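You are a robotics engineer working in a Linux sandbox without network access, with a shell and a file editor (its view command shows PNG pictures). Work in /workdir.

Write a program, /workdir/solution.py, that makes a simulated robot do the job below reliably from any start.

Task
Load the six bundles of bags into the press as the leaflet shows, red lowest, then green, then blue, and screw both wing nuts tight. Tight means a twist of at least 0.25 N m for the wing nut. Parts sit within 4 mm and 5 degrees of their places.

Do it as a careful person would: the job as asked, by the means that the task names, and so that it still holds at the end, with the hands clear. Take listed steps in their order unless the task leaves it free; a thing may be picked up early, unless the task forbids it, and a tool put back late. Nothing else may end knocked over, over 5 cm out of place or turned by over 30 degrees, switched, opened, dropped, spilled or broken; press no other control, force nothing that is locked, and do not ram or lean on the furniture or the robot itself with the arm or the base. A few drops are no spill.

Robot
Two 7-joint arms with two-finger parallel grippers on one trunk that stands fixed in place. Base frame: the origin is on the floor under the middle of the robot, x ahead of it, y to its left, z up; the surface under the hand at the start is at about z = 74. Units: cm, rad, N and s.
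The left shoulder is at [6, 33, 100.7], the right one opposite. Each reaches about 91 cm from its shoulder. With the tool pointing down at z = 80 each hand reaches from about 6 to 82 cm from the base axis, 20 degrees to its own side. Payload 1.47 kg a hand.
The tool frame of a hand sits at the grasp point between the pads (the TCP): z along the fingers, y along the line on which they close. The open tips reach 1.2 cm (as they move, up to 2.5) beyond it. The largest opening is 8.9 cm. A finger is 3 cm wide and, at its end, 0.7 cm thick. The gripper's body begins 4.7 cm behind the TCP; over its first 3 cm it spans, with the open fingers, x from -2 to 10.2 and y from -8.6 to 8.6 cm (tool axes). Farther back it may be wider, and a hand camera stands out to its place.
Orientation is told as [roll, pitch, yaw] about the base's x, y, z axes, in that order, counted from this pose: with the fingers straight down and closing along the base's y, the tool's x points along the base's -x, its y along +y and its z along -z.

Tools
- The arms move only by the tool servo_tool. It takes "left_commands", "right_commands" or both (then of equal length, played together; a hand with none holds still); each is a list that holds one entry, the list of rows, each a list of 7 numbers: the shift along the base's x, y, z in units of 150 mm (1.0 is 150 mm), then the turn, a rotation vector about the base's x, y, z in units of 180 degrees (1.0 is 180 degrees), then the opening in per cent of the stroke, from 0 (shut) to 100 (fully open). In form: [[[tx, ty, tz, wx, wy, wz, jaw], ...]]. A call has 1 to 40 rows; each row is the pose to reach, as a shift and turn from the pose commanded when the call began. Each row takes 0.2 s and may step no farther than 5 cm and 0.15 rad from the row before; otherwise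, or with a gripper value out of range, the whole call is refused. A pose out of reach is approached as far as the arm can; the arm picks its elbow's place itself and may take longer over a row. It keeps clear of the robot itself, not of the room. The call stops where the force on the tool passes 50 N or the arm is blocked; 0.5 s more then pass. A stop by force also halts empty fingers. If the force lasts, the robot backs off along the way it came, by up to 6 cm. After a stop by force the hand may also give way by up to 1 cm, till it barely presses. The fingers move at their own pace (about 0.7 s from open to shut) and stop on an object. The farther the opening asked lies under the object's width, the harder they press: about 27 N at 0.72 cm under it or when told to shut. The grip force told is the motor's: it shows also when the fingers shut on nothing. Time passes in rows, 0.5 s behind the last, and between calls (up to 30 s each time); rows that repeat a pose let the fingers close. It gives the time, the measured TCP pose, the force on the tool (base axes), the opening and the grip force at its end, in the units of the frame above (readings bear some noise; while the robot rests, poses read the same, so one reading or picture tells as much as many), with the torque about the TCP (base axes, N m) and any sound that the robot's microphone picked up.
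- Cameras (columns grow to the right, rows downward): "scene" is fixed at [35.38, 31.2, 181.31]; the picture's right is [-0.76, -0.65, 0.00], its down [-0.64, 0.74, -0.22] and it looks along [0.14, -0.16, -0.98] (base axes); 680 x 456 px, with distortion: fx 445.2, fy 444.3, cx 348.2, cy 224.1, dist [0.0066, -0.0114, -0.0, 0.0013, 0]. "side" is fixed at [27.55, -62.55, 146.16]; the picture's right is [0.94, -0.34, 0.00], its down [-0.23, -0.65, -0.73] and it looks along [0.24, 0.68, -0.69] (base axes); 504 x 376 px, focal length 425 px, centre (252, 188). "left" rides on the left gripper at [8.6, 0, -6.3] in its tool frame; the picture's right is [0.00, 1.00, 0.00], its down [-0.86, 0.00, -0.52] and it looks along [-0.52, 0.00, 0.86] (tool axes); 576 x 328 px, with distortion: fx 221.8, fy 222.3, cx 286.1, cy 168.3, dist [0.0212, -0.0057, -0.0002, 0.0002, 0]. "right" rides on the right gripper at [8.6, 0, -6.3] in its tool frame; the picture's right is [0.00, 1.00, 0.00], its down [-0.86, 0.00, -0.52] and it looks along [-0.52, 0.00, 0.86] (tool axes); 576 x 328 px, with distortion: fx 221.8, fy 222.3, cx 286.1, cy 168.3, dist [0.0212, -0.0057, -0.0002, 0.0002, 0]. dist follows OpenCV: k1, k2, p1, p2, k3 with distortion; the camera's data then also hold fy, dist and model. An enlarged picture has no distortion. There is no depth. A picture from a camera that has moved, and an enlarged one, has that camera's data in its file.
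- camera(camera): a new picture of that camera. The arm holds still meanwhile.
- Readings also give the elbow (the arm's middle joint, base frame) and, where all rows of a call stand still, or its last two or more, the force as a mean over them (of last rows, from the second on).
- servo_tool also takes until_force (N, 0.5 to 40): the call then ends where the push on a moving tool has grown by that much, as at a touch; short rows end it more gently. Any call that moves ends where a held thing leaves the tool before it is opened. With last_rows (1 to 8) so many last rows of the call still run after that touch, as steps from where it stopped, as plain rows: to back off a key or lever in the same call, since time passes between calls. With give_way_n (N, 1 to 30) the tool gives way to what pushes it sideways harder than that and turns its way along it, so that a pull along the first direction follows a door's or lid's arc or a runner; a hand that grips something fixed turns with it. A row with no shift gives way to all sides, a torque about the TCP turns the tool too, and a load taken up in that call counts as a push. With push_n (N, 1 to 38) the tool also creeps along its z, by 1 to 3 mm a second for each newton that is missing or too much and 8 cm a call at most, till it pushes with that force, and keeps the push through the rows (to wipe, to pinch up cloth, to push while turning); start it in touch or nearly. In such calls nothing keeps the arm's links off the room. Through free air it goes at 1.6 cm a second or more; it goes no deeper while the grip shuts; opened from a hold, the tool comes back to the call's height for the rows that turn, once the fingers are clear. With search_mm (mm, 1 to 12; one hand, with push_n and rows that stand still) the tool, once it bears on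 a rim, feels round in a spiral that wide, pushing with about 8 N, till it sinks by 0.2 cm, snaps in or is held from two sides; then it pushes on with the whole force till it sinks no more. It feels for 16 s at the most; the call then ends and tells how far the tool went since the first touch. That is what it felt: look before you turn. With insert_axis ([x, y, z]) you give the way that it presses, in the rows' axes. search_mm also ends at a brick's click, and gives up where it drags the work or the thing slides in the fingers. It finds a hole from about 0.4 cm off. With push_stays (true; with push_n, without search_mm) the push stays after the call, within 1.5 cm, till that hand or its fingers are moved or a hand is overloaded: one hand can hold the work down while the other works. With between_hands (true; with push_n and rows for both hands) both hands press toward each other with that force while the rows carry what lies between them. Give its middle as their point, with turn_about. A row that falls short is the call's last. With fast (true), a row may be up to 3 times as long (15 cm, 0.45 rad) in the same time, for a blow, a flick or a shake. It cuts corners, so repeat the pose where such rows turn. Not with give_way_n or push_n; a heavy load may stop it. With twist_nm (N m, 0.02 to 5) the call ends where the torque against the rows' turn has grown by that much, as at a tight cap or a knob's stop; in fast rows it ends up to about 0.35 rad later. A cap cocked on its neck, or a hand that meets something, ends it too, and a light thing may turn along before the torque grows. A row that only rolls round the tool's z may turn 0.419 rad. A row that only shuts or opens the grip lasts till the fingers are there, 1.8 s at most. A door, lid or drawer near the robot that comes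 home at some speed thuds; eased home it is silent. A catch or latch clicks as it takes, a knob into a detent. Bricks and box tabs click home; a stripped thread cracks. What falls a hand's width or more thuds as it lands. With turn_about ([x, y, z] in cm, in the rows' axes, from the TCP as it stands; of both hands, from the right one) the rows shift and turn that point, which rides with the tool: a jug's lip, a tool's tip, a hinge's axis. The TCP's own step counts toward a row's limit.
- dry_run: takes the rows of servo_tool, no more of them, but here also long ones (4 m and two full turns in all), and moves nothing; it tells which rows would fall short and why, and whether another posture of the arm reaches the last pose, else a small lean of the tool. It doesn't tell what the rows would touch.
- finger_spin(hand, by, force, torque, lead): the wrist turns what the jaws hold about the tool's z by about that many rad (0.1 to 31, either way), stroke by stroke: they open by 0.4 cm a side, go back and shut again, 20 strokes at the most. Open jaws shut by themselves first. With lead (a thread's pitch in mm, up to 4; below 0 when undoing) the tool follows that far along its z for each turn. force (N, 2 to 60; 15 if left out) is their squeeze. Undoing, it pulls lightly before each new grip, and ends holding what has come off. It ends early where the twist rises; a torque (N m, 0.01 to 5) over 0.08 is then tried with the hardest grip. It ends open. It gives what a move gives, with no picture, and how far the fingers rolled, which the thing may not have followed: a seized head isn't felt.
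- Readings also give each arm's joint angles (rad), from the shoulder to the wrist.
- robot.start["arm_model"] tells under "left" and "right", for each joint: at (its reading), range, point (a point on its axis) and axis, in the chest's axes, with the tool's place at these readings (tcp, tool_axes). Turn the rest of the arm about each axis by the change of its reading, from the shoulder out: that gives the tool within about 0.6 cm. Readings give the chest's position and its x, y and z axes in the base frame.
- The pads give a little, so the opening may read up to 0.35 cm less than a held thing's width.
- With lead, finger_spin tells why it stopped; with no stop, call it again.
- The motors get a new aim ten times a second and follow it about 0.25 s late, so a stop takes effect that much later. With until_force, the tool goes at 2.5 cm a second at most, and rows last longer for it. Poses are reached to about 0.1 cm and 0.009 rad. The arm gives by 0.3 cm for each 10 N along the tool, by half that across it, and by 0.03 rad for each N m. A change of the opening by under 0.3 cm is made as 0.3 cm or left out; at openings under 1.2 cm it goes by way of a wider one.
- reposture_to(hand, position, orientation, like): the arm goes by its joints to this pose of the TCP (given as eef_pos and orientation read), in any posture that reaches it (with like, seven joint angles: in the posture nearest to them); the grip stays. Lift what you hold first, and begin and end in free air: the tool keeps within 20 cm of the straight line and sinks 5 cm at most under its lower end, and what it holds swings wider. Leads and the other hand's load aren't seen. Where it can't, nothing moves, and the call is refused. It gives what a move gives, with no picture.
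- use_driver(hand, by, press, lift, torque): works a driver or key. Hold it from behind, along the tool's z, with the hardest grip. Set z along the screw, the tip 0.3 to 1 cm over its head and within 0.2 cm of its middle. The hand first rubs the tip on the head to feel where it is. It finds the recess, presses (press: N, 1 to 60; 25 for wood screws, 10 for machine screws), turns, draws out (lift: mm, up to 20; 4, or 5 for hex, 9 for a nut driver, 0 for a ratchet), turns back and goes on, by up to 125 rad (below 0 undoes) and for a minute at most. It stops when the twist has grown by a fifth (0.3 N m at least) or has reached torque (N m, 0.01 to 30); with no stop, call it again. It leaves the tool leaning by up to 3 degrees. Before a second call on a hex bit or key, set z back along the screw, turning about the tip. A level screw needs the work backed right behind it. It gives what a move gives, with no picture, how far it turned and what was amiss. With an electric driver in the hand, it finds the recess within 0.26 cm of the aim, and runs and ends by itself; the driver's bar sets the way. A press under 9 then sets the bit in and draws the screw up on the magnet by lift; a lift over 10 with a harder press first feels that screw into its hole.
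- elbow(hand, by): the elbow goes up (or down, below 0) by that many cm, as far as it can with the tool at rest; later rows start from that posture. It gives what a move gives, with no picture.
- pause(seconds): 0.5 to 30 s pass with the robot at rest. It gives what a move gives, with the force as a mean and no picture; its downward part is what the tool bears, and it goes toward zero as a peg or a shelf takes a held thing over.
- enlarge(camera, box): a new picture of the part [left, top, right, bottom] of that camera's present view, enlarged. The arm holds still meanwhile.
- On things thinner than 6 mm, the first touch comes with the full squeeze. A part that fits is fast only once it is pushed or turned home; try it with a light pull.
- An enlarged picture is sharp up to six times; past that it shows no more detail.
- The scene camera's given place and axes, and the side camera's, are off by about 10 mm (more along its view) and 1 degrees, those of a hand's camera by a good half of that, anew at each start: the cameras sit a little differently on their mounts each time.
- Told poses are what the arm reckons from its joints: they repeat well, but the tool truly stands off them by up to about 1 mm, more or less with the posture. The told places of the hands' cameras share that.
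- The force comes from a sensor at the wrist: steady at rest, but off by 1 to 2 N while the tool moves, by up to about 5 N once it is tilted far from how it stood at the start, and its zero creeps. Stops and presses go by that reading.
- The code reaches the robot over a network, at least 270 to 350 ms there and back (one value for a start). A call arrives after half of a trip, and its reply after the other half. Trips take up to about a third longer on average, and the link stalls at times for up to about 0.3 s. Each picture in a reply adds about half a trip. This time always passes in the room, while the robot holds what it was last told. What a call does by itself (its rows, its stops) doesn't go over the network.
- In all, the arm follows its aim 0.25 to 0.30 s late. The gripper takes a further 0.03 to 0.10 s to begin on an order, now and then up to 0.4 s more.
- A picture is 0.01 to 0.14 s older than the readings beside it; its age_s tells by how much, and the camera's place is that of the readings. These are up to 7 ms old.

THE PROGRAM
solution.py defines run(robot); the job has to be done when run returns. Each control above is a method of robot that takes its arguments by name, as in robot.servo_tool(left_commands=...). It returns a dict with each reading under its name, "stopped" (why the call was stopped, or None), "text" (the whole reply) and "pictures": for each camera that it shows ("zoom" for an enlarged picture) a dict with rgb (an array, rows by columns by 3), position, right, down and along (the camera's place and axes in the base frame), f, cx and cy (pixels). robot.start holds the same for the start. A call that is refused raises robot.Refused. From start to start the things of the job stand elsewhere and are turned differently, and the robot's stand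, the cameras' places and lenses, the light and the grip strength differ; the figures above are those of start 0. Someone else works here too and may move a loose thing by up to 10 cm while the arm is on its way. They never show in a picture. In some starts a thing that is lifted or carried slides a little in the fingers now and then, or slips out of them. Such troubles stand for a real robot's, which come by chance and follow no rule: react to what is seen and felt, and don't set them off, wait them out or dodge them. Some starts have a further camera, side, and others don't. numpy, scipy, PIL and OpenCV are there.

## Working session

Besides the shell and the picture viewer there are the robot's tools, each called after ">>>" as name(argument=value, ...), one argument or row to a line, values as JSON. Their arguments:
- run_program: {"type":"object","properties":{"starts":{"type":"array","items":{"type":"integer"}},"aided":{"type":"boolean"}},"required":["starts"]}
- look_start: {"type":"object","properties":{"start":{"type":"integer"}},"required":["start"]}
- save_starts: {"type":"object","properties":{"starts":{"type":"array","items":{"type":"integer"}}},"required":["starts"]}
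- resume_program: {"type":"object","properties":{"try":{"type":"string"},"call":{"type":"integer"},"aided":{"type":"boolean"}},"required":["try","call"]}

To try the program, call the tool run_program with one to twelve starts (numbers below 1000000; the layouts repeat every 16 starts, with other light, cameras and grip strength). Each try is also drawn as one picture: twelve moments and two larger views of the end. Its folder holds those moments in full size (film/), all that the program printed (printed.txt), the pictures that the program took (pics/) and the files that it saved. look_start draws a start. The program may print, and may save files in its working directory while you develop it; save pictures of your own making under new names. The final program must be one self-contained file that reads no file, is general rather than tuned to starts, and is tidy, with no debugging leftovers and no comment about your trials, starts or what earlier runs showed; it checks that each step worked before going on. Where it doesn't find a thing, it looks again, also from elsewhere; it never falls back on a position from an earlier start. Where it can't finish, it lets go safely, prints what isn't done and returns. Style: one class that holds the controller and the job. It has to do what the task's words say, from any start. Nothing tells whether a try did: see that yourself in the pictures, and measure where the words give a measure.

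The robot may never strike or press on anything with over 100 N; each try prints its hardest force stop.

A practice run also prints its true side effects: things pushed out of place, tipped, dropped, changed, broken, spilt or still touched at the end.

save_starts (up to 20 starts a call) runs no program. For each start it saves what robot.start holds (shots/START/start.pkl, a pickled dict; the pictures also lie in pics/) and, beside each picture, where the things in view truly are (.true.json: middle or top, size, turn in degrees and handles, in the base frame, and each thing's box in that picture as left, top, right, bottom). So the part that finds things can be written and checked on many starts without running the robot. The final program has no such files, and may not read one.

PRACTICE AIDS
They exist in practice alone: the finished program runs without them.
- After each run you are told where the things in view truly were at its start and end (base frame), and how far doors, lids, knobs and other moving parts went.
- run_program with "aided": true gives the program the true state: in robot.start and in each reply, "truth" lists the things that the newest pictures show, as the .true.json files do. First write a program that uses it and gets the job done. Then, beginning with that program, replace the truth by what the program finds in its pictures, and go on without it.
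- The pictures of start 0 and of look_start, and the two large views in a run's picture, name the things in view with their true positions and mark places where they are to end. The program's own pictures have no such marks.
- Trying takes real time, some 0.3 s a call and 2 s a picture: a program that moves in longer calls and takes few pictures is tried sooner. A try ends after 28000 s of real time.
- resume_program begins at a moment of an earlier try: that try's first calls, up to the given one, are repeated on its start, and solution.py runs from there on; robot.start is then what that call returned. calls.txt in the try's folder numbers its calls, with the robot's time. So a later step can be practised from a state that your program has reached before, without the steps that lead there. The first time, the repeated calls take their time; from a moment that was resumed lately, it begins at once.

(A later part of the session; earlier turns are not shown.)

```bash
cd /workdir; cat src/e_base.py
```

```text
# ---------------------------------------------------------------- the controller and the job

HIGH = 104.0            # the hands travel no lower than this
EASY = 5.0              # a way that costs less is neither cramped nor strained
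TIGHT = 0.36            # the twist to which the wing nuts are screwed
OVER_NUT = tip(1.9) + 0.35      # from a nut's foot up to the hand that turns it
AROUND_WINGS = 5.8      # the opening that passes a nut's wings
PATIENCE = 6000.0       # seconds
SIDES = ("left", "right")
SWINGS = {"left": (0, -0.5, -1, 0.5, 1), "right": (0, -0.6, 0.6)}       # rolls of the upper arm to choose from


class Mishap(Exception):
    """A step did not go as it should have."""


class PressLoader:
    def __init__(self, robot):
        self.robot, self.state = robot, robot.start
        self.arms = [Record(side=side, chain=joint_chain(robot.start, side), opening=OPEN, load=None, hold=None,
                            grip=None, bias=None, way=None, bed=None,
                            mount=inverse(reading(robot.start, side)) @ camera_pose(robot.start["pictures"][side]),
                            gain=colour_gain(robot.start["pictures"][side]["rgb"])) for side in SIDES]
        self.parts, self.stack, self.bed, self.mirages = [], [], None, []
        self.edges, self.clutter = None, None
        self.random, self.mishaps = np.random.default_rng(0), 0
        self.visits = 0

    # ------------------------------------------------------------ readings and plain moves

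    def pose(self, arm):
        return reading(self.state, arm.side)

    def angles(self, arm):
        return np.array(self.state[f"{arm.side}_joint angles"])

    def other(self, arm):
        return self.arms[arm is self.arms[0]]

    def gap(self, arm):
        return self.state[f"{arm.side}_finger_gap"]

    def call(self, control, **arguments):
        try:
            self.state = control(**arguments)
        except self.robot.Refused as refusal:
            raise Mishap(str(refusal)) from refusal

    def play(self, arm, steps, **options):
        """Run rows of (shift, turn, opening). Tells whether a guard among the options ended them."""
        rows = [[*(np.asarray(shift) / 15), *(np.asarray(twist) / np.pi), np.clip(100 * opening / OPEN, 0, 100)]
                for shift, twist, opening in steps]
        self.call(self.robot.servo_tool, **{f"{arm.side}_commands": [np.array(rows).tolist()]}, **options)
        arm.opening = steps[-1][2]
        if self.state["stopped"] and not options:
            raise Mishap(self.state["stopped"])
        return bool(self.state["stopped"])

    def move(self, arm, goal, pace=3.5, **options):
        start = self.pose(arm)
        shift, twist = (goal - start)[:3, 3], turn_of(goal[:3, :3] @ start[:3, :3].T)
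        count = min(38, int(max(np.linalg.norm(shift) / pace, np.linalg.norm(twist) / 0.12)) + 1)
        shares = np.r_[np.arange(1, count + 1) / count, [] if options else [1, 1]]
        return self.play(arm, [(shift * share, twist * share, arm.opening) for share in shares], **options)

    def lift(self, arm, height, **options):
        return self.move(arm, shifted(self.pose(arm), UP * height), **options)

    def set_opening(self, arm, opening):
        if abs(opening - arm.opening) > 0.01:
            self.play(arm, [(np.zeros(3), np.zeros(3), opening)] * 2)

    def look(self, arm, at=None, zoom=1.0):
        """A view from the arm's camera, enlarged around a point if one is given."""
        hand = self.pose(arm)
        blockers = [(gripper(round(self.gap(arm), 1)).in_view, hand)]
        if at is None:
            return make_view(self.robot.camera(camera=arm.side)["pictures"][arm.side], hand @ arm.mount, arm.gain, blockers)
        whole = self.robot.start["pictures"][arm.side]
        size = np.array(whole["rgb"].shape[1::-1])
        middle = project(Record(pose=hand @ arm.mount, focal=whole["f"], centre=size / 2), at)
        corner = np.clip(middle - size / zoom / 2, 0, size - size / zoom)
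        box = np.r_[corner, corner + size / zoom].astype(int).tolist()
        return make_view(self.robot.enlarge(camera=arm.side, box=box)["pictures"]["zoom"], hand @ arm.mount, arm.gain, blockers)

    # ------------------------------------------------------------ keeping clear

    def things(self, *but):
        """The shapes and poses of the parts whose places are known, except those in a hand or named."""
        but = [*but, *(arm.load for arm in self.arms)]
        return [(KINDS[part.name].shape, part.pose) for part in self.parts if part not in but]

    def room_around(self, points):
        """How far the points are from the walls and from the clutter."""
        room = (self.edges[:3, 3] - points @ self.edges[:3, :3].T).min(-1)
        if self.clutter is None:
            return room
        cubes = np.moveaxis(points - (*ROOM_LOW, TABLE), -1, 0)
        return np.minimum(room, ndimage.map_coordinates(self.clutter, cubes, order=1, mode="nearest"))

    def clearances(self, shape, pose, things):
        """How far a shape stays from the table, from the room, and from each of the things that are near."""
        points, middle = apply(pose, shape.points), apply(pose, shape.middle)
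        found = [points[:, 2].min() - TABLE, self.room_around(points).min()]
        for other, place in things:
            back = inverse(place)
            if distances(other, apply(back, middle[None]))[0] < shape.radius + 2:
                ours, theirs = apply(back, points), apply(inverse(pose) @ place, other.points)
                found.append(min(distances(other, ours[near_box(other, ours, 2.5)]).min(initial=9),
                                 distances(shape, theirs[near_box(shape, theirs, 2.5)]).min(initial=9)))
        return np.array(found)

    def arm_clearance(self, arm, path, things):
        """How far the arm's links stay from the room and the things, at each posture of a path."""
        balls = arm_balls(arm.chain, path)
        room = np.minimum(self.room_around(balls), balls[..., 2] - TABLE)
        for shape, pose in things:
            local = apply(inverse(pose), balls)
            near = near_box(shape, local, 12)
            room[near] = np.minimum(room[near], distances(shape, local[near]))
        return (room - BALLS[:, 4]).min(1)

    def hand_risk(self, hand, opening, things):
        """A cost for how near the hand comes to anything at this pose; infinite if too near."""
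        shapes = gripper(round(opening, 1))
        body = self.clearances(shapes.body, hand, things)
        if body.min() < 0.45:
            return np.inf
        fingers = self.clearances(shapes.fingers, hand, things)
        return 2 * np.maximum(0, 0.7 - fingers[1:]).sum() + np.maximum(0, 2 - body).sum() if fingers.min() > 0.04 else np.inf

    # ------------------------------------------------------------ planning ways

    def cheapest(self, options):
        """Of (least cost, function that works out a plan), the plan that is about the cheapest; None if none is good.

        After mishaps the choice is loosened, so that the same one isn't met again and again.
        """
        best, least = None, np.inf
        extras = self.random.random(len(options)) * min(4, max(0, self.mishaps - 1))
        for number in np.argsort(extras + [bound for bound, _ in options]):
            bound, work_out = options[number]
            if not bound + extras[number] + 0.5 < least:
                break
            plan = work_out()
            if plan.cost + extras[number] < least:
                best, least = plan, plan.cost + extras[number]
        return best

    def follow(self, arm, angles, waypoints, counts):
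        """The postures that the servo will pass on its way through the poses, for many ways at once."""
        path, arrived = [angles], np.ones(len(angles), bool)
        for start, end, count in zip(waypoints, waypoints[1:], counts):
            twist = turn_of(end[:, :3, :3] @ start[:, :3, :3].transpose(0, 2, 1))
            for share in np.arange(1, count + 1) / count:
                goals = start + share * (end - start)
                goals[:, :3, :3] = Rotation.from_rotvec(share * twist).as_matrix() @ start[:, :3, :3]
                angles, there = pursue(arm.chain, angles, goals, 3)
                path.append(angles)
                arrived &= there
        path = np.stack(path, 1)
        jerk = np.abs(np.diff(path, axis=1)).max((1, 2))
        cost = strain(arm.chain, path).max(1) + 5 * np.maximum(0, jerk - 0.2)
        return path, np.where(arrived, cost, np.inf)

    def descents(self, arm, goals, rise, asides):
        """For each goal, ways down to it from travelling height: the postures along them and their costs."""
        inward = (arm.chain.points[0] - goals[:, :3, 3]) * (1, 1, 0)
        inward /= np.linalg.norm(inward, axis=1)[:, None]
        hovers = goals.copy()
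        hovers[:, 2, 3] += rise
        lookouts = hovers.copy()
        lookouts[:, :3, 3] += asides
        variants = list(product(SWINGS[arm.side], (0, 4, 9, 14)))
        paths, costs = np.zeros((len(goals), len(variants), 13, 7)), np.full((len(goals), len(variants)), np.inf)
        which, variant = np.nonzero(postures(arm.chain, goals)[1][:, None] & np.ones(len(variants), bool))
        if len(which):
            swings, pulls = np.array(variants)[variant].T
            highs = lookouts[which]
            highs[:, :3, 3] += pulls[:, None] * inward[which]
            highs[:, 2, 3] = np.maximum(highs[:, 2, 3], HIGH)
            angles, reached = postures(arm.chain, highs, swings)
            path, cost = self.follow(arm, angles, [highs, lookouts[which], hovers[which], goals[which]], (5, 2, 5))
            paths[which, variant], costs[which, variant] = path, np.where(reached, cost + 0.04 * pulls, np.inf)
        return paths, costs

    def way_finder(self, arm, goals, rise, opening, things, load=None, asides=0):
        """The least costs that the goals may have, and a function that gives a goal's true cost and clear way."""
        _, first, index = np.unique(goals.reshape(-1, 16).round(2) + 0.0, axis=0, return_index=True, return_inverse=True)
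        goals, asides, index = goals[first], (np.zeros((len(goals), 3)) + asides)[first], index.ravel()
        paths, costs = self.descents(arm, goals, rise, asides)
        berth = self.berth(self.other(arm))

        def risk_along(hands):
            worst = 0
            for hand in hands:
                worst = max(worst, self.hand_risk(hand, opening, things)) if worst < np.inf else worst
            return worst

        @lru_cache(None)
        def clear_way(number, grip):
            best, goal = Record(cost=np.inf), goals[number]
            risk = self.hand_risk(goal, opening, things) if np.linalg.norm((goal[:3, 3] - berth)[:2]) > 25 else np.inf
            if risk < np.inf:
                risk += risk_along(shifted(goal, UP * height) for height in np.linspace(0, rise, int(rise / 2) + 1)[1:])
            for variant in np.argsort(costs[number]):
                cost, path = costs[number, variant] + risk, paths[number, variant]
                if not cost < best.cost:
                    break
                room = self.arm_clearance(arm, path, things).min()
                cost += 0.5 * max(0, 4 - room)
                if room > 1.2 and cost < best.cost:
                    hands = forward(arm.chain, path[:6])[0]
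                    cost += risk_along(hands[::-1])
                    if cost < best.cost and (load is None or all(
                            self.clearances(load, hand @ np.reshape(grip, (4, 4)), things).min() > 0.8 for hand in hands)):
                        best = Record(cost=cost, path=path, high=hands[0], goal=goal, rise=rise, aside=asides[number])
            return best

        def way(number, grip=UPRIGHT):
            return clear_way(index[number], tuple(grip.ravel().round(2)))

        return costs.min(1)[index], way

    def hand_room(self, arm, path):
        """How far the hand and its load stay from everything, the other hand too, at each posture of a path."""
        things, shapes, room = self.things(), gripper(round(self.gap(arm), 1)), []
        other = self.pose(self.other(arm))[:3, 3]
        for hand in forward(arm.chain, path)[0]:
            carried = [(KINDS[arm.load.name].shape, hand @ arm.grip)] if arm.load else []
            room.append(min(np.linalg.norm(hand[:3, 3] - other) - 20, *(self.clearances(shape, pose, things).min()
                            for shape, pose in [(shapes.fingers, hand), (shapes.body, hand), *carried])))
        return np.array(room)

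    def travel(self, arm, end):
        """Go by the joints to a posture at travelling height, by way of another if the direct way isn't clear."""
        start, things = self.angles(arm), self.things()
        middle, random = (start + end) / 2, self.random
        vias = start + random.uniform(0, 1, (400, 1)) * (end - start) + random.normal(0, 0.25, (400, 7)) * (1, 1, 1, 1, 0, 1, 0)
        vias = np.r_[[middle], vias[np.isfinite(strain(arm.chain, vias))]]
        paths = np.concatenate([np.linspace(start, vias, 12, axis=1), np.linspace(vias, end, 12, axis=1)[:, 1:]], 1)
        room = self.arm_clearance(arm, paths.reshape(-1, 7), things).reshape(paths.shape[:2])
        lack = np.maximum(0, np.minimum(2.5, np.linspace(room[0, 0], room[0, -1], 23)) - room)
        sunk = room.min(1) < min(1.2, room[0, 0] - 0.1, room[0, -1] - 0.1)
        costs = np.linalg.norm(np.diff(paths, axis=1)[..., :6], axis=2).sum(1) + lack.max(1) + 10 * sunk
        costs[0] -= 0.7
        needed = min(2, self.hand_room(arm, np.array([start, end])).min() - 0.3)
        for number in np.argsort(costs)[:40]:
            if room[number].min() > min(1.2, room[0, 0] - 0.5) and self.hand_room(arm, paths[number]).min() > needed:
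                for station in [vias[number], end] if number else [end]:
                    self.swing_to(arm, station)
                return
        raise Mishap("there is no clear way")

    def swing_to(self, arm, end):
        """Move the joints evenly, in pieces that are short enough for the hand's way to be nearly straight."""
        path = np.linspace(self.angles(arm), end, 9)
        hands = forward(arm.chain, path)[0]
        points = hands[:, :3, 3]
        if (np.linalg.norm(points - np.linspace(points[0], points[-1], 9), axis=1).max() > 14
                or points[:, 2].min() < points[[0, -1], 2].min() - 3):
            self.swing_to(arm, path[4])
        try:
            self.call(self.robot.reposture_to, hand=arm.side, position=points[-1].tolist(),
                      orientation=roll_pitch_yaw(hands[-1]).tolist(), like=end.tolist())
        except Mishap:
            if not arm.load:
                raise
            any(self.move(arm, hand, until_force=8) for hand in forward(arm.chain, np.linspace(self.angles(arm), end, 7)[1:])[0])
        if self.state["stopped"]:
            raise Mishap(self.state["stopped"])

    def travel_to_any(self, arm, goals, costs):
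        """Go to the cheapest of these poses that the arm can take up in the clear. Tells whether there was one."""
        ways, things = [], self.things()
        for swing in SWINGS[arm.side]:
            angles, reached = postures(arm.chain, np.array(goals), swing)
            room = self.arm_clearance(arm, angles, things)
            cost = costs + strain(arm.chain, angles) + 0.5 * np.maximum(0, 4 - room)
            ways += [(cost[n], angles[n], goals[n]) for n in np.flatnonzero(reached & (room > 1.5) & np.isfinite(cost))]
        clear = (angles for _, angles, goal in sorted(ways, key=lambda way: way[0])
                 if self.clearances(gripper(OPEN).body, goal, things).min() > 2.5)
        for angles in islice(clear, 3):
            with suppress(Mishap):
                self.travel(arm, angles)
                return True
        return False

    def berth(self, arm, share=1.0):
        return np.array([30, arm.chain.points[0, 1] * share, 110])

    def park(self, arm):
        if np.linalg.norm((self.pose(arm)[:3, 3] - self.berth(arm))[:2]) > 12:
            shares = np.array([1.15, 1, 0.85, 0.7])
            self.travel_to_any(arm, [frame(self.berth(arm, share), tool_axes(0)) for share in shares], -3 * shares)

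    # ------------------------------------------------------------ getting to know the cell

    def face(self, arm, point, distance, variety=0.0):
        """Have the camera look from travelling height, as straight down on the point as it can. Tells whether it does."""
        out = bearing(point - arm.chain.points[0])
        goals, costs = [], []
        for side, lean in product(np.arange(-3, 4) * 30 * DEG, np.array([15, 31, 45, 58]) * DEG):
            axes = tool_axes(out + side, lean)
            sight = axes @ arm.mount[:3, 2]
            goal = frame(point + sight * distance / sight[2] - axes @ arm.mount[:3, 3], axes)
            goals.append(shifted(goal, UP * max(0, HIGH + 1 - goal[2, 3])))
            costs.append(3 * np.arccos(-sight[2]) + 0.3 * abs(side) + variety * self.random.random())
        self.park(self.other(arm))
        self.set_opening(arm, OPEN)
        return self.travel_to_any(arm, goals, np.array(costs))

    def views_of(self, arm, point, distance, variety=0.0):
        return [self.look(arm)] if self.face(arm, point, distance, variety) else []

    def calibrate(self, arm, views):
        """Find how the camera sits on the hand from views of the bed, and put the views right."""
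        shape = KINDS["bed"].shape
        marks = np.array([(x, y, 2) for x in (-10, 10) for y in (-5, 5)] + [(x, 0, ROD_TOP) for x in (-ROD, ROD)])
        hands = [view.pose @ inverse(arm.mount) for view in views]
        for doubt in (1.0, 0.4):
            seen, near = [], self.bed.pose[:3, 3]
            for view, hand in zip(views, hands):
                for _, guess in spot([view], "bed", TABLE, near - 4, near + 4)[:1]:
                    found = fit([view], shape, guess, doubt * np.array([0.5, 0.5, 1, DEG, DEG, 2.5 * DEG]), searches=(1, 0.5, 0.2))
                    if found.support > 0.7 and found.points > 600:
                        local = inverse(view.pose) @ found.pose
                        seen.append((hand @ arm.mount, local, (25 / np.linalg.norm(local[:3, 3])) ** 2))
            if len(seen) < 3:
                raise Mishap("the bed can't be measured")

            def changed(x):
                return frame(x[:3], turn(x[3:6])), self.bed.pose @ flat(x[6], x[7], 0, x[8])

            def misses(x):
                change, bed = changed(x)
                pairs = [(camera @ change @ local, weight) for camera, local, weight in seen]
                return np.r_[np.concatenate([weight * (apply(pose, marks * np.sign(pose[:3, 0] @ bed[:3, 0]) ** np.array([1, 1, 0]))
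                                                       - apply(bed, marks)).ravel() for pose, weight in pairs]), 0.03 * x[:3], 2 * x[3:6]]

            change, self.bed.pose = changed(least_squares(misses, np.zeros(9), loss="soft_l1", f_scale=0.1).x)
            arm.mount, arm.bed = arm.mount @ change, self.bed.pose
            for view, hand in zip(views, hands):
                view.pose = hand @ arm.mount

    def first_look(self, arm):
        """Find the bed and calibrate the arm's camera on it."""
        shoulder, views = arm.chain.points[0], []
        for x, share in ((50, 0.55), (68, 0.1), (68, 0.8)):
            views += self.views_of(arm, np.array([x, shoulder[1] * share, TABLE]), 47)
            beds = spot(views, "bed", TABLE, (25, -70), (100, 70))
            if self.bed is None and beds and beds[0][0] > 0.55:
                self.bed = Record(name="bed", pose=beds[0][1], seat=UPRIGHT)
                self.parts, self.stack = [self.bed], [self.bed]
            if self.bed:
                break
        else:
            raise Mishap("the press bed is nowhere to be seen")
        out = self.bed.pose[:3, 3] - shoulder
        place = shoulder + heading(bearing(out)) * min(np.hypot(*out[:2]), 61)
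        for side in np.array([-140, -50, 50, 140]) * DEG:
            if self.travel_to_any(arm, [frame((*place[:2], HIGH), tool_axes(bearing(out) + side))], np.zeros(1)):
                views.append(self.look(arm))
        self.calibrate(arm, views)
        return views

    def survey(self):
        """Calibrate both cameras, and learn where the walls, the parts and all other things are."""
        pictures = self.robot.start["pictures"].values()
        self.edges = table_edges([make_view(each, camera_pose(each), colour_gain(each["rgb"])) for each in pictures], TABLE)
        self.edges[:, 3] -= 4
        views = []
        for arm, inner in zip(self.arms, (1, 2)):
            views += self.first_look(arm)
            self.edges[inner] = table_edges(views, TABLE)[inner]
            outer = np.sign(arm.chain.points[0, 1]) * min(self.edges[inner, 3] - 11, 42)
            for x, y in ((74, 0.3 * outer), (79, outer)):
                views += self.views_of(arm, np.array([x, y, TABLE]), 40)
        self.edges = table_edges(views, TABLE)
        for name in KINDS:
            self.take_stock(name, views)
        views += self.search(self.bed.pose[:3, 3])
        self.clutter = clutter_field(views, self.things(), self.edges, TABLE)
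        return True

    def resting(self, name, pose, views, things):
        """Fit a part that rests near this pose to the better of the two nearest views; None if none shows the place.

        One that fits badly and touches something may be propped up on it.
        """
        shape = KINDS[name].shape
        points = apply(pose, shape.points[::5])
        views = [view for view in views if in_sight(view, points, [*view.blockers, *things]).mean() > 0.3]
        views.sort(key=lambda view: np.linalg.norm(view.pose[:3, 3] - points.mean(0)))
        yaw = (0.01 if is_round(name, lies(pose)) else 3 if shape.radius > 4 else 10) * DEG
        fits = [(fit([view], shape, guess, [0.35, 0.35, 0.05, 0.2 * DEG, 0.2 * DEG, yaw], blockers=things), view)
                for view, guess in product(views[:2], likely_rests(name, pose))]
        best, view = max(fits, key=lambda each: each[0].support * each[0].points ** 0.3, default=(None, None))
        if best and 0.2 < best.support < 0.8 and self.clearances(shape, best.pose, things)[1:].min() < 0.5:
            tilt = min(12 * DEG, 0.7 / shape.radius)
            for _ in range(2):
                propped = fit([view], shape, best.pose, [0.5, 0.5, 0.5, tilt, tilt, yaw], blockers=things, searches=(1, 0.5, 0.2))
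                if propped.support > best.support + 0.08 and abs(self.clearances(shape, propped.pose, things).min()) < 0.6:
                    best = propped
        return best

    def missing(self, name):
        return KINDS[name].count - sum(part.name == name for part in self.parts)

    def perches(self):
        """The tops of the known parts: their heights, each with two corners of its area."""
        corners = [apply(pose, hull) for shape, pose in self.things() for hull in shape.hulls]
        return {(round(each[:, 2].max(), 1), tuple(each.min(0).round() - 1), tuple(each.max(0).round() + 1))
                for each in corners if np.ptp(each, axis=0)[:2].max() > 8 and np.ptp(each, axis=0)[2] > 0.38}

    def take_stock(self, name, views, on_top=False):
        """Add the missing parts of this kind that the views show, on the table or on top of other parts."""
        shape, things, found = KINDS[name].shape, self.things(), []
        floors = self.perches() if on_top else [(TABLE + z, (18, -75), (100, 70)) for z in (0, PEG)[:1 + (name == "washer")]]
        strips = [part.pose for part in self.parts if part.name == "strip" and name == "washer" and not on_top]
        for (floor, low, high), lying in product(floors, {False, name in ON_ITS_SIDE}) if self.missing(name) else ():
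            for score, guess in spot(views, name, floor, low, high, lying, things, on_top):
                if score > 0.4 and all((floor > TABLE) == beside(KINDS["strip"].shape, strip, guess[:3, 3], 0) for strip in strips):
                    seen = self.resting(name, guess, views, things)
                    if seen and score * seen.support ** 2 > 0.4:
                        found.append((score * seen.support ** 2, seen.pose))
        for _, pose in sorted(found, key=lambda each: -each[0]):
            if self.missing(name) and all(np.linalg.norm(apply(pose, shape.middle) - apply(part.pose, shape.middle)) > 2.5
                                          for part in self.parts + self.mirages if part.name == name):
                self.parts.append(Record(name=name, pose=pose, seat=None, moves=0, tight=False))

    def gone(self, part, view):
        """Whether the view shows bare table where the part was."""
        shape = KINDS[part.name].shape
        points = apply(part.pose, shape.middle + 0.7 * (shape.points - shape.middle))
        return sampled(view.masks["bare"], project(view, points)[None]).mean() > (0.75 if part.name == "nut" else 0.4)

    def search(self, near):
        """Look for the missing parts, first around a point and then from ever farther places. Gives the views."""
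        near, views = np.r_[near[:2], TABLE], []
        places = level_grid((38, -48), (80, 45), TABLE, 20).reshape(-1, 3)
        places = places[np.argsort(np.linalg.norm(places - near, axis=1))]
        for number, point in enumerate([near, near, *places]):
            if not any(self.missing(layer.name) for layer in LAYERS):
                break
            arms = sorted(self.arms, key=lambda arm: np.linalg.norm(arm.chain.points[0] - point))
            for view in self.views_of(arms[number == 1], point, 38, variety=min(number, 2)):
                views.append(view)
                self.parts = [part for part in self.parts if part not in self.loose() or not self.gone(part, view)]
                for name in KINDS:
                    self.take_stock(name, [view])
        for layer in LAYERS if views else ():
            self.take_stock(layer.name, views, on_top=True)
        self.mirages = [part for part in self.mirages if not self.missing(part.name)]
        return views
```

```bash
cd /workdir; cat src/f_plan.py
```

```text
    # ------------------------------------------------------------ choosing what to carry, how and where

    def loose(self, name=None):
        return [part for part in self.parts if part.seat is None and part.name != "strip" and name in (None, part.name)]

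    def table_places(self, part):
        """A few free places on the table, handy for both arms, where the part may wait."""
        shape, things, places, chosen = KINDS[part.name].shape, self.things(part), [], []
        rest = ON_ITS_SIDE[part.name] @ flat(0, 0, 0, roll_of(part.pose)) if lies(part.pose) else UPRIGHT
        later = sum(self.things_when_due(part), [])
        handy, along = self.bed.pose[:3, 3] - (14, 0, 0), bearing(self.bed.pose[:3, 0])
        points = level_grid((30, -40), (66, 50), TABLE, 3).reshape(-1, 3)
        for point in points[np.argsort(np.linalg.norm(points - handy, axis=1))]:
            if len(chosen) < 3 and all(np.linalg.norm(point - other) > 11 for other in chosen + [part.pose[:3, 3]]):
                here = []
                for angle in np.arange(8) * np.pi / 4:
                    pose = flat(*point, along + angle) @ rest
                    if pose[0, 2] > -0.3 and self.clearances(shape, pose, things)[1:].min() > 2.2:
                        here.append(Record(pose=pose, seat=None, threaded=False, rise=HOVER,
                                           cost=0.05 * np.linalg.norm(point - handy) + abs(np.sin(angle))))
                if here and self.pick_cost(part.name, here[0].pose, later, EASY) < EASY:
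                    chosen.append(point)
                    places += here
        return places

    def asides(self, arm, name, goals):
        """How far beside the rods a load has to hover so that the camera sees their tips past it."""
        cameras = goals[:, :3, :3] @ arm.mount[:3, 3]
        away = -(cameras + 0.5 * goals[:, :3, 0]) * (1, 1, 0)
        if name not in LET_GO:
            across = self.bed.pose[:3, 1]
            away = np.outer((away - 2 * heading(bearing(self.bed.pose[:3, 3] - arm.chain.points[0]))) @ across, across)
        away /= np.linalg.norm(away, axis=1)[:, None] + 1e-9
        needed = 1.55 * (KINDS[name].shape.size[1] / 2 + 1) + 0.4 * (cameras * away).sum(1)
        return away * np.maximum(needed, 0)[:, None]

    def carrying_options(self, arm, part, places):
        """Every way for this arm to bring the part to one of the places: (least cost, function that works it out)."""
        shape, things = KINDS[part.name].shape, self.things(part)
        if arm.load is part:
            how, grips, bounds = arm.hold, [arm.grip], np.zeros(1)
        else:
            how = hold_for(part.name, part.pose)
            hands, costs = grasps(part.name, part.pose)
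            bounds, pick = self.way_finder(arm, hands, how.rise, how.width + 1.2, things)
            grips, bounds = [inverse(hand) @ part.pose for hand in hands], bounds + costs
        pairs = [(number, place, place.pose @ inverse(grips[number]))
                 for number in np.flatnonzero(np.isfinite(bounds)) for place in places]
        pairs = [pair for pair in pairs if pair[2][2, 2] < 0.1]
        if not pairs:
            return []
        goals = np.array([goal for _, _, goal in pairs])
        put_bounds, put = self.way_finder(arm, goals, places[0].rise, how.width + 0.6, things, shape,
                                          self.asides(arm, part.name, goals) * places[0].threaded)

        def work_out(pair):
            number, place, _ = pairs[pair]
            plan = Record(arm=arm, part=part, hold=how, grip=grips[number], place=place, cost=place.cost)
            if arm.load is not part:
                plan.pick = pick(number)
                plan.cost += costs[number] + plan.pick.cost
            if plan.cost < np.inf:
                plan.put = put(pair, plan.grip)
                plan.cost += plan.put.cost
            return plan

        return [(bounds[number] + place.cost + put_bounds[pair], partial(work_out, pair))
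                for pair, (number, place, _) in enumerate(pairs)]

    def best_plan(self, parts, places):
        """The best way to bring one of the parts to one of the places; None if there is none."""
        options = []
        for part, arm in product(parts, self.arms):
            strays = [(KINDS[other.name].shape, other.pose) for other in self.loose() if other is not part]
            free = [place for place in places if self.clearances(KINDS[part.name].shape, place.pose, strays)[2:].min(initial=9) > 0]
            if all(each.load is None for each in self.arms) or arm.load is part:
                options += self.carrying_options(arm, part, free)
        return self.cheapest(options)

    def pick_cost(self, name, pose, things, limit=np.inf):
        """How hard it would be to pick a part at this pose from among these things; it stops at an easy way."""
        how, best = hold_for(name, pose), np.inf
        hands, _ = grasps(name, pose)
        for arm in sorted(self.arms, key=lambda arm: np.linalg.norm(arm.chain.points[0] - pose[:3, 3])):
            bounds, way = self.way_finder(arm, hands, how.rise, how.width + 1.2, things)
            for number in np.argsort(bounds):
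                if bounds[number] < min(best, limit):
                    best = min(best, way(number).cost)
                if best < EASY:
                    return best
        return best

    def things_when_due(self, part):
        """What will stand about when the part is due: the things beside the press, and the stack so far."""
        names = [layer.name for layer in LAYERS]
        due = len(names) - 1 - names[::-1].index(part.name)
        gone = [other for other in self.loose() if other.name not in names[due:]]
        stack = [(KINDS[layer.name].shape, self.bed.pose @ seat) for layer in LAYERS[:due] for seat in layer.seats]
        return self.things(part, *gone, *self.stack[1:]), stack

    def slides(self, part):
        """Shifts along the table after which the part can be picked up, or slid on to where it can.

        Each comes with the loose parts that are in its way.
        """
        shape, others = KINDS[part.name].shape, [other for other in self.loose() if other is not part]
        fixed = self.things(part, *others)
        home, found = bearing(self.bed.pose[:3, 3] * (0, 1, 0) - part.pose[:3, 3]), []

        def room(things, legs, first):
            corners = np.cumsum([np.zeros(3), *legs], 0)
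            steps = np.concatenate([np.linspace(a, b, int(np.linalg.norm(b - a)) + 1) for a, b in zip(corners, corners[1:])])
            rooms = [self.clearances(shape, shifted(part.pose, step), things)[first:].min(initial=9) for step in steps]
            return min(rooms) - min(0.6, rooms[0] - 0.1), rooms[-1]

        ways = [[length * heading(home + angle * DEG)]
                for length, angle in [(0, 0), *product((2.5, 5, 8, 12, 16), range(-100, 101, 25))]]
        ways += [[aside * heading(angle * DEG), length * heading(np.pi)]
                 for aside, angle, length in product((4, 8, 12, 16), (-90, -70, 70, 90), (10, 16))]
        for legs in ways:
            if room(fixed, legs, 1)[0] > 0:
                rooms = [room([(KINDS[other.name].shape, other.pose)], legs, 2) for other in others]
                blockers = [other for other, (under_way, at_end) in zip(others, rooms) if under_way < 0 or at_end < 1.2]
                found.append((np.linalg.norm(legs, axis=1).sum() + 10 * len(legs) + 15 * len(blockers), legs, blockers))
        for _, legs, blockers in sorted(found, key=lambda each: each[0]):
            end, things = shifted(part.pose, sum(legs)), self.things(part, *blockers)
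            doubts = (0, -12 * DEG, 12 * DEG) if legs[0].any() and not is_round(part.name, lies(end)) else (0,)
            if all(self.pick_cost(part.name, turned(end, UP * doubt, end[:3, 3]), things, EASY) < EASY for doubt in doubts):
                yield legs[0], blockers

    def dragging_plan(self, part, shift):
        """How to slide a part with the fingertips pressed on its top; None if there is no way."""
        shape, things = KINDS[part.name].shape, self.things(part)
        top = apply(part.pose, UP * 0.6) + UP * 0.95 if lies(part.pose) else apply(part.pose, UP * shape.size[2])
        opening = 2.4 if "bundle" in part.name else 0
        hands = np.array([fingertips_on(top, tool_axes(side, lean), opening)
                          for side, lean in product(np.arange(16) * np.pi / 8, np.array([-35, -20, 0, 20, 35, 45, 53]) * DEG)])

        def work_out(arm, way, number):
            press = way(number)
            if press.cost == np.inf:
                return press
            end = shifted(press.goal, shift)
            waypoints = [pose[None] for pose in (press.goal, end, shifted(end, UP * HOVER), press.high)]
            (path,), (cost,) = self.follow(arm, press.path[-1:], waypoints, (6, 3, 5))
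            cost += press.cost + max(self.hand_risk(hand, opening, things) for hand in forward(arm.chain, path)[0])
            return Record(arm=arm, part=part, press=press, shift=shift, opening=opening,
                          cost=cost if self.arm_clearance(arm, path, things).min() > 1.2 else np.inf)

        options = []
        for arm in self.arms:
            bounds, way = self.way_finder(arm, hands, HOVER, opening, things)
            options += [(bound, partial(work_out, arm, way, number)) for number, bound in enumerate(bounds)]
        return self.cheapest(options)

    def make_way(self, part, waiting=()):
        """Set the part aside, slide it, or do so with a part that is in its way. Tells whether anything was done."""
        part.moves += 1
        effort = self.pick_cost(part.name, part.pose, self.things(part))
        plan = self.best_plan([part], self.table_places(part)) if effort < np.inf else None
        for shift, blockers in islice(self.slides(part), 0 if plan and effort < EASY else 4):
            if blockers:
                if len(waiting) < 2 and blockers[0] not in waiting and self.make_way(blockers[0], (*waiting, part)):
                    return True
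            elif shift.any() and (drag := self.dragging_plan(part, shift)):
                self.drag(drag)
                return True
        if plan:
            self.carry(plan)
        return bool(plan)

    def free_seats(self, layer):
        return [seat for seat in layer.seats if not any(np.allclose(part.seat[:3, 3], seat[:3, 3]) for part in self.stack)]

    def places_in(self, layer):
        """The free seats of a layer, at every turn that fits. `release` is where the hand lets go, in the bed's frame."""
        turns, threaded, places = 18 if layer.name in LET_GO else 2, "bundle" not in layer.name, []
        for seat, number in product(self.free_seats(layer), range(turns)):
            seat = seat @ flat(0, 0, 0, 2 * np.pi * number / turns)
            release = shifted(seat, UP * (LET_GO.get(layer.name, seat[2, 3]) - seat[2, 3]))
            places.append(Record(pose=self.bed.pose @ release, seat=seat, release=release, threaded=threaded, cost=0.0,
                                 rise=ROD_TOP + 2.5 - release[2, 3] if threaded else HOVER))
        return places

    def bring(self, parts, places):
        """Carry one of the parts to one of the places, or else do something that makes this easier."""
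        plan = self.best_plan(parts, places)
        if plan and (plan.cost < 2 * EASY or plan.part.moves > 1):
            return self.carry(plan)
        if not any(self.make_way(part) for part in ([plan.part] if plan else sorted(parts, key=lambda part: part.moves))):
            if not plan:
                raise Mishap(f"there is no way to fetch a {parts[0].name}")
            self.carry(plan)
```

```bash
cd /workdir; cat src/g_carry.py
```

```text
    # ------------------------------------------------------------ picking up and putting down

    def feel(self, arm, goal, pace=0.5):
        """Go toward the goal till the hand is there or bears on something. Gives how far above it the hand ends."""
        self.move(arm, goal, pace, until_force=2.5)
        self.check_hold(arm)
        return self.pose(arm)[2, 3] - goal[2, 3]

    def holds(self, arm):
        return arm.load is not None and self.gap(arm) > arm.hold.width - 0.6 and self.state[f"{arm.side}_grip_force"] > 1.0

    def check_hold(self, arm):
        if arm.load and not self.holds(arm):
            raise Mishap(f"the {arm.load.name} is not in the fingers")

    def look_at(self, arm, part):
        shape = KINDS[part.name].shape
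        pose = self.pose(arm) @ arm.grip if arm.load is part else part.pose
        return self.look(arm, apply(pose, shape.middle), 2) if shape.radius < 4 else self.look(arm)

    def measure_resting(self, arm, part):
        """Measure a loose part afresh, unless the fingers hide it. Gives its change of pose."""
        view = self.look_at(arm, part)
        seen = self.resting(part.name, part.pose, [view], self.things(part))
        if not seen:
            return np.eye(4)
        if seen.support < 0.68:
            self.parts.remove(part)
            for on_top in (False, True):
                self.take_stock(part.name, [view], on_top)
            self.mirages.append(part)
            raise Mishap(f"the {part.name} is not as it was")
        change, part.pose = seen.pose @ inverse(part.pose), seen.pose
        if change[2, 2] < np.cos(WING_DOWN / 2):
            raise Mishap(f"the {part.name} has rolled")
        return change

    def measure_grip(self, arm, view, doubt):
        """See how the load sits in the fingers."""
        hand, shape = self.pose(arm), KINDS[arm.load.name].shape
        spread = np.array([0.5, 0.1, 0.4, DEG, 6 * DEG, DEG])
        for wider in (1, 3):
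            seen = fit([view], shape, hand @ shifted(arm.grip, arm.bias), doubt * spread * wider ** np.array([1, 0, 1, 0, 1, 0]), hand[:3, :3])
            if seen.support > 0.6:
                arm.grip = shifted(inverse(hand) @ seen.pose, -arm.bias)
                return
        raise Mishap(f"the {arm.load.name} can't be made out in the fingers")

    def allow_for_squeeze(self, arm):
        """A squeezed part looks smaller and so farther off: learn by how much, while its height is still known."""
        hand, middle = self.pose(arm), KINDS[arm.load.name].shape.middle
        self.measure_grip(arm, self.look_at(arm, arm.load), 0.5)
        sight = apply(arm.grip, middle) - arm.mount[:3, 3]
        error = (apply(hand @ arm.grip, middle) - apply(arm.load.pose, middle))[2]
        arm.bias = sight * np.clip(error / min(hand[2, :3] @ sight, -3), -0.03, 0.06)
        arm.grip = shifted(arm.grip, -arm.bias)

    def measure_bed(self, arm, view, place):
        """See where the bed is for this arm: by the rods, or else by the tray that the place lies in."""
        base = self.bed if place.threaded else next(part for part in self.stack[::-1] if "bundle" not in part.name)
        blockers = self.things(base) + [(KINDS[arm.load.name].shape, self.pose(arm) @ arm.grip)]
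        shape, spread = KINDS[base.name].shape, [0.24, 0.24, 0.12, 0.2 * DEG, 0.2 * DEG, 0.9 * DEG]
        if place.threaded:
            shape, spread = ROD_ENDS, [0.2, 0.2, 0.02, 0.02 * DEG, 0.02 * DEG, 0.4 * DEG]
        for wider in (1, 3):
            seen = fit([view], shape, arm.bed @ base.seat, np.multiply(spread, (wider, wider, 1, 1, 1, wider)), blockers=blockers)
            near = apart(seen.pose, arm.bed @ base.seat, shape) < 0.5
            if seen.points > (70 if near else 300) and seen.support > (0.6 if near else 0.8):
                arm.bed = seen.pose @ inverse(base.seat)
                return

    def descend(self, arm, way, opening):
        """Take the empty hand along a way till it hovers over the goal."""
        self.park(self.other(arm))
        self.set_opening(arm, opening)
        self.travel(arm, way.path[0])
        arm.way = way
        self.move(arm, shifted(way.goal, UP * way.rise))

    def approach(self, arm, part, way, opening):
        """Hover over a resting part and measure it afresh. Gives the way's goal, put right for that."""
        self.descend(arm, way, opening)
        goal = self.measure_resting(arm, part) @ way.goal
        self.move(arm, shifted(goal, UP * way.rise))
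        return goal

    def withdraw(self, arm):
        """Go straight up, and back to where the arm's way began."""
        if arm.way:
            height = arm.way.goal[2, 3] + arm.way.rise - self.pose(arm)[2, 3]
            if height > 0.5:
                self.lift(arm, height, pace=1.5)
            self.move(arm, arm.way.high)
            arm.way = None

    def pick(self, plan):
        arm, part = plan.arm, plan.part
        goal = self.approach(arm, part, plan.pick, plan.hold.width + 1.2)
        left, before = self.feel(arm, goal), part.pose
        self.measure_resting(arm, part)
        if left > 0.3 or apart(before, part.pose, KINDS[part.name].shape) > 0.8:
            raise Mishap(f"the fingers don't fit around the {part.name}")
        self.mirages = []
        arm.load, arm.hold, arm.grip, arm.bias = part, plan.hold, inverse(self.pose(arm)) @ part.pose, np.zeros(3)
        self.set_opening(arm, plan.hold.width - plan.hold.squeeze)
        self.check_hold(arm)
        if part.name == "buffer":
            self.allow_for_squeeze(arm)
        self.lift(arm, 3, pace=0.7)
        self.withdraw(arm)
        self.check_hold(arm)

    def see_load(self, plan, doubt):
        """Check that the load sits in the fingers as planned. Gives the view."""
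        view = self.look_at(plan.arm, plan.part)
        self.measure_grip(plan.arm, view, doubt)
        if apart(plan.arm.grip, plan.grip, KINDS[plan.part.name].shape) > 0.8:
            raise Mishap(f"the {plan.part.name} has shifted in the fingers")
        return view

    def wrench(self, arm):
        """The force on the hand and, in N cm, the torque about the upright through the bed's middle."""
        force, torque = (np.array(self.state[f"{arm.side}_ft_{which}"]) for which in ("force", "torque"))
        return np.r_[force, 100 * torque[2] + np.cross((self.pose(arm) - arm.bed)[:3, 3], force)[2]]

    def eased(self, arm, aim, unloaded):
        """The aim for a plate on the rods, moved away from where they press on the sides of its holes."""
        *force, torque = self.wrench(arm) - unloaded
        along, across, _ = force @ arm.bed[:3, :3]
        pushes = np.array([along, (across + torque / ROD) / 2, (across - torque / ROD) / 2])
        along, one, two = 0.1 * np.tanh(pushes / 0.7) + pushes / 70
        say("ease", pushes.round(1))
        return shifted(turned(aim, UP * (one - two) / (2 * ROD), arm.bed[:3, 3]), arm.bed[:3, :2] @ (along, (one + two) / 2))

    def sink(self, arm, aim, beyond, ledges):
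        """Go down till the load bears on something, slowly near the ledges. Gives how far above the aim it ends."""
        start = self.pose(arm)
        heights = [start[2, 3] - aim[2, 3]] * 2
        while heights[-1] > -beyond:
            ahead = [heights[-1] - ledge - 0.4 for ledge in (*ledges, 0) if heights[-1] > ledge - 0.6 or ledge == 0]
            heights.append(max(-beyond, heights[-1] - np.clip(min(ahead), 0.12, 3)))
        twist = turn_of(aim[:3, :3] @ start[:3, :3].T)
        self.play(arm, [((aim - start)[:3, 3] + UP * height, twist, arm.opening) for height in heights[1:]], until_force=2.5)
        self.check_hold(arm)
        return self.pose(arm)[2, 3] - aim[2, 3]

    def lower(self, arm, goal, place):
        """Lower the load to its place. Where it catches, lift it a little and try again a hair aside."""
        ledges = [top - place.release[2, 3] for top in (ROD_TOP, SHOULDER) if top > place.release[2, 3]] if place.threaded else []
        slack, beyond = (0.4, 0.1) if place.threaded else (0.12, 0.6) if place.seat is not None else (0.5, 0.8)
        aim, centre, caught, tries, unloaded = goal, goal, np.inf, 0, self.wrench(arm)
        while (height := self.sink(arm, aim, beyond, ledges)) > slack + min(0.15, 0.04 * tries):
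            say("height", round(height, 2))
            if height < caught - 0.8:
                centre, caught, tries = aim, height, 0
            tries += 1
            if tries > 10:
                raise Mishap(f"the {arm.load.name} does not go down to its place")
            on_rods = len(ledges) == 2 and height < ledges[0] - 1.5
            aim = shifted(centre, (0.14 if on_rods else 0.08 * np.sqrt(tries)) * heading(2.4 * tries))
            self.move(arm, shifted(aim, UP * (height + 0.55)), pace=0.3)
            if on_rods and np.abs((self.wrench(arm) - unloaded) / (1, 1, np.inf, ROD)).max() > 0.7:
                aim = centre = self.eased(arm, aim, unloaded)
        say("height", round(height, 2))

    def deliver(self, plan):
        arm, part, way, place = plan.arm, plan.part, plan.put, plan.place
        self.park(self.other(arm))
        self.travel(arm, way.path[0])
        self.check_hold(arm)
        self.see_load(plan, 1.0)
        arm.way, goal = way, place.pose @ inverse(arm.grip)
        self.move(arm, shifted(goal, UP * way.rise + way.aside))
        if place.seat is not None:
            self.measure_bed(arm, self.see_load(plan, 0.6), place)
            goal = arm.bed @ place.release @ inverse(arm.grip)
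            self.move(arm, shifted(goal, UP * way.rise), pace=2)
        self.lower(arm, goal, place)
        part.pose, arm.load = place.pose, None
        self.set_opening(arm, arm.hold.width + 0.6)
        self.lift(arm, 2, pace=0.7)
        self.lift(arm, way.rise - 2, pace=2)
        if place.seat is not None:
            self.check_seat(arm, part, place)
        self.withdraw(arm)

    def check_seat(self, arm, part, place):
        """Count the part as loaded if it is seen in its seat. The beam may rock, and the rings with it."""
        shape, rocking = KINDS[part.name].shape, part.name in LET_GO
        seat = arm.bed @ (place.release if part.name == "nut" else place.seat)
        spread = [0.2, 0.2, 0.4 if rocking else 0.15, 1.5 * DEG, 1.5 * DEG, (0.01 if is_round(part.name) else 8 if rocking else 2) * DEG]
        for attempt in range(3):
            if attempt:
                self.withdraw(arm)
                self.face(arm, seat[:3, 3], 22, variety=attempt)
            view = self.look(arm, apply(seat, shape.middle), 2 + attempt) if rocking else self.look(arm)
            seen = fit([view], shape, seat, spread, blockers=self.things(part))
            if seen.support > 0.55 and seen.points > 40:
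                break
        else:
            self.parts.remove(part)
            raise Mishap(f"the {part.name} can't be made out in its seat")
        offset = apply(seen.pose, shape.middle) - apply(seat, shape.middle)
        change = turn_of(seen.pose[:3, :3] @ seat[:3, :3].T)
        askew = np.linalg.norm(change[:2] if rocking else change)
        say("seat", part.name, round(seen.support, 2), seen.points, offset.round(2), round(askew / DEG, 1))
        limits = (0.45, 1.1, 12 * DEG) if rocking else (0.4, 0.6, 7 * DEG) if place.threaded else (0.28, 0.15, 2.2 * DEG)
        part.pose = self.bed.pose @ inverse(arm.bed) @ seen.pose
        if (np.array([np.hypot(*offset[:2]), offset[2], askew]) > limits).any():
            raise Mishap(f"the {part.name} is not in its seat")
        part.seat = place.seat
        self.stack.append(part)

    def carry(self, plan):
        if plan.arm.load is None:
            self.pick(plan)
        self.deliver(plan)

    def drag(self, plan):
        arm, part = plan.arm, plan.part
        goal = self.approach(arm, part, plan.press, plan.opening)
        if 0.2 < self.feel(arm, shifted(goal, -UP * 0.8)) < 1.4:
            self.move(arm, shifted(self.pose(arm), plan.shift), pace=0.5, push_n=4, insert_axis=[0, 0, -1])
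        self.withdraw(arm)
        self.parts.remove(part)
        self.search(part.pose[:3, 3] + plan.shift)

    def recover(self):
        """After a mishap: get the hands clear, and find out what is held and where the loose parts now are."""
        self.state = self.robot.pause(seconds=1.0)
        arm = max(self.arms, key=lambda arm: (arm.way is not None, arm.load is not None, self.pose(arm)[0, 3]))
        near = self.pose(arm)[:3, 3]
        if arm.load and not self.holds(arm):
            self.parts.remove(arm.load)
            arm.load = None
            self.set_opening(arm, arm.hold.width + 0.6)
        self.withdraw(arm)
        if not arm.load:
            self.search(near)
```

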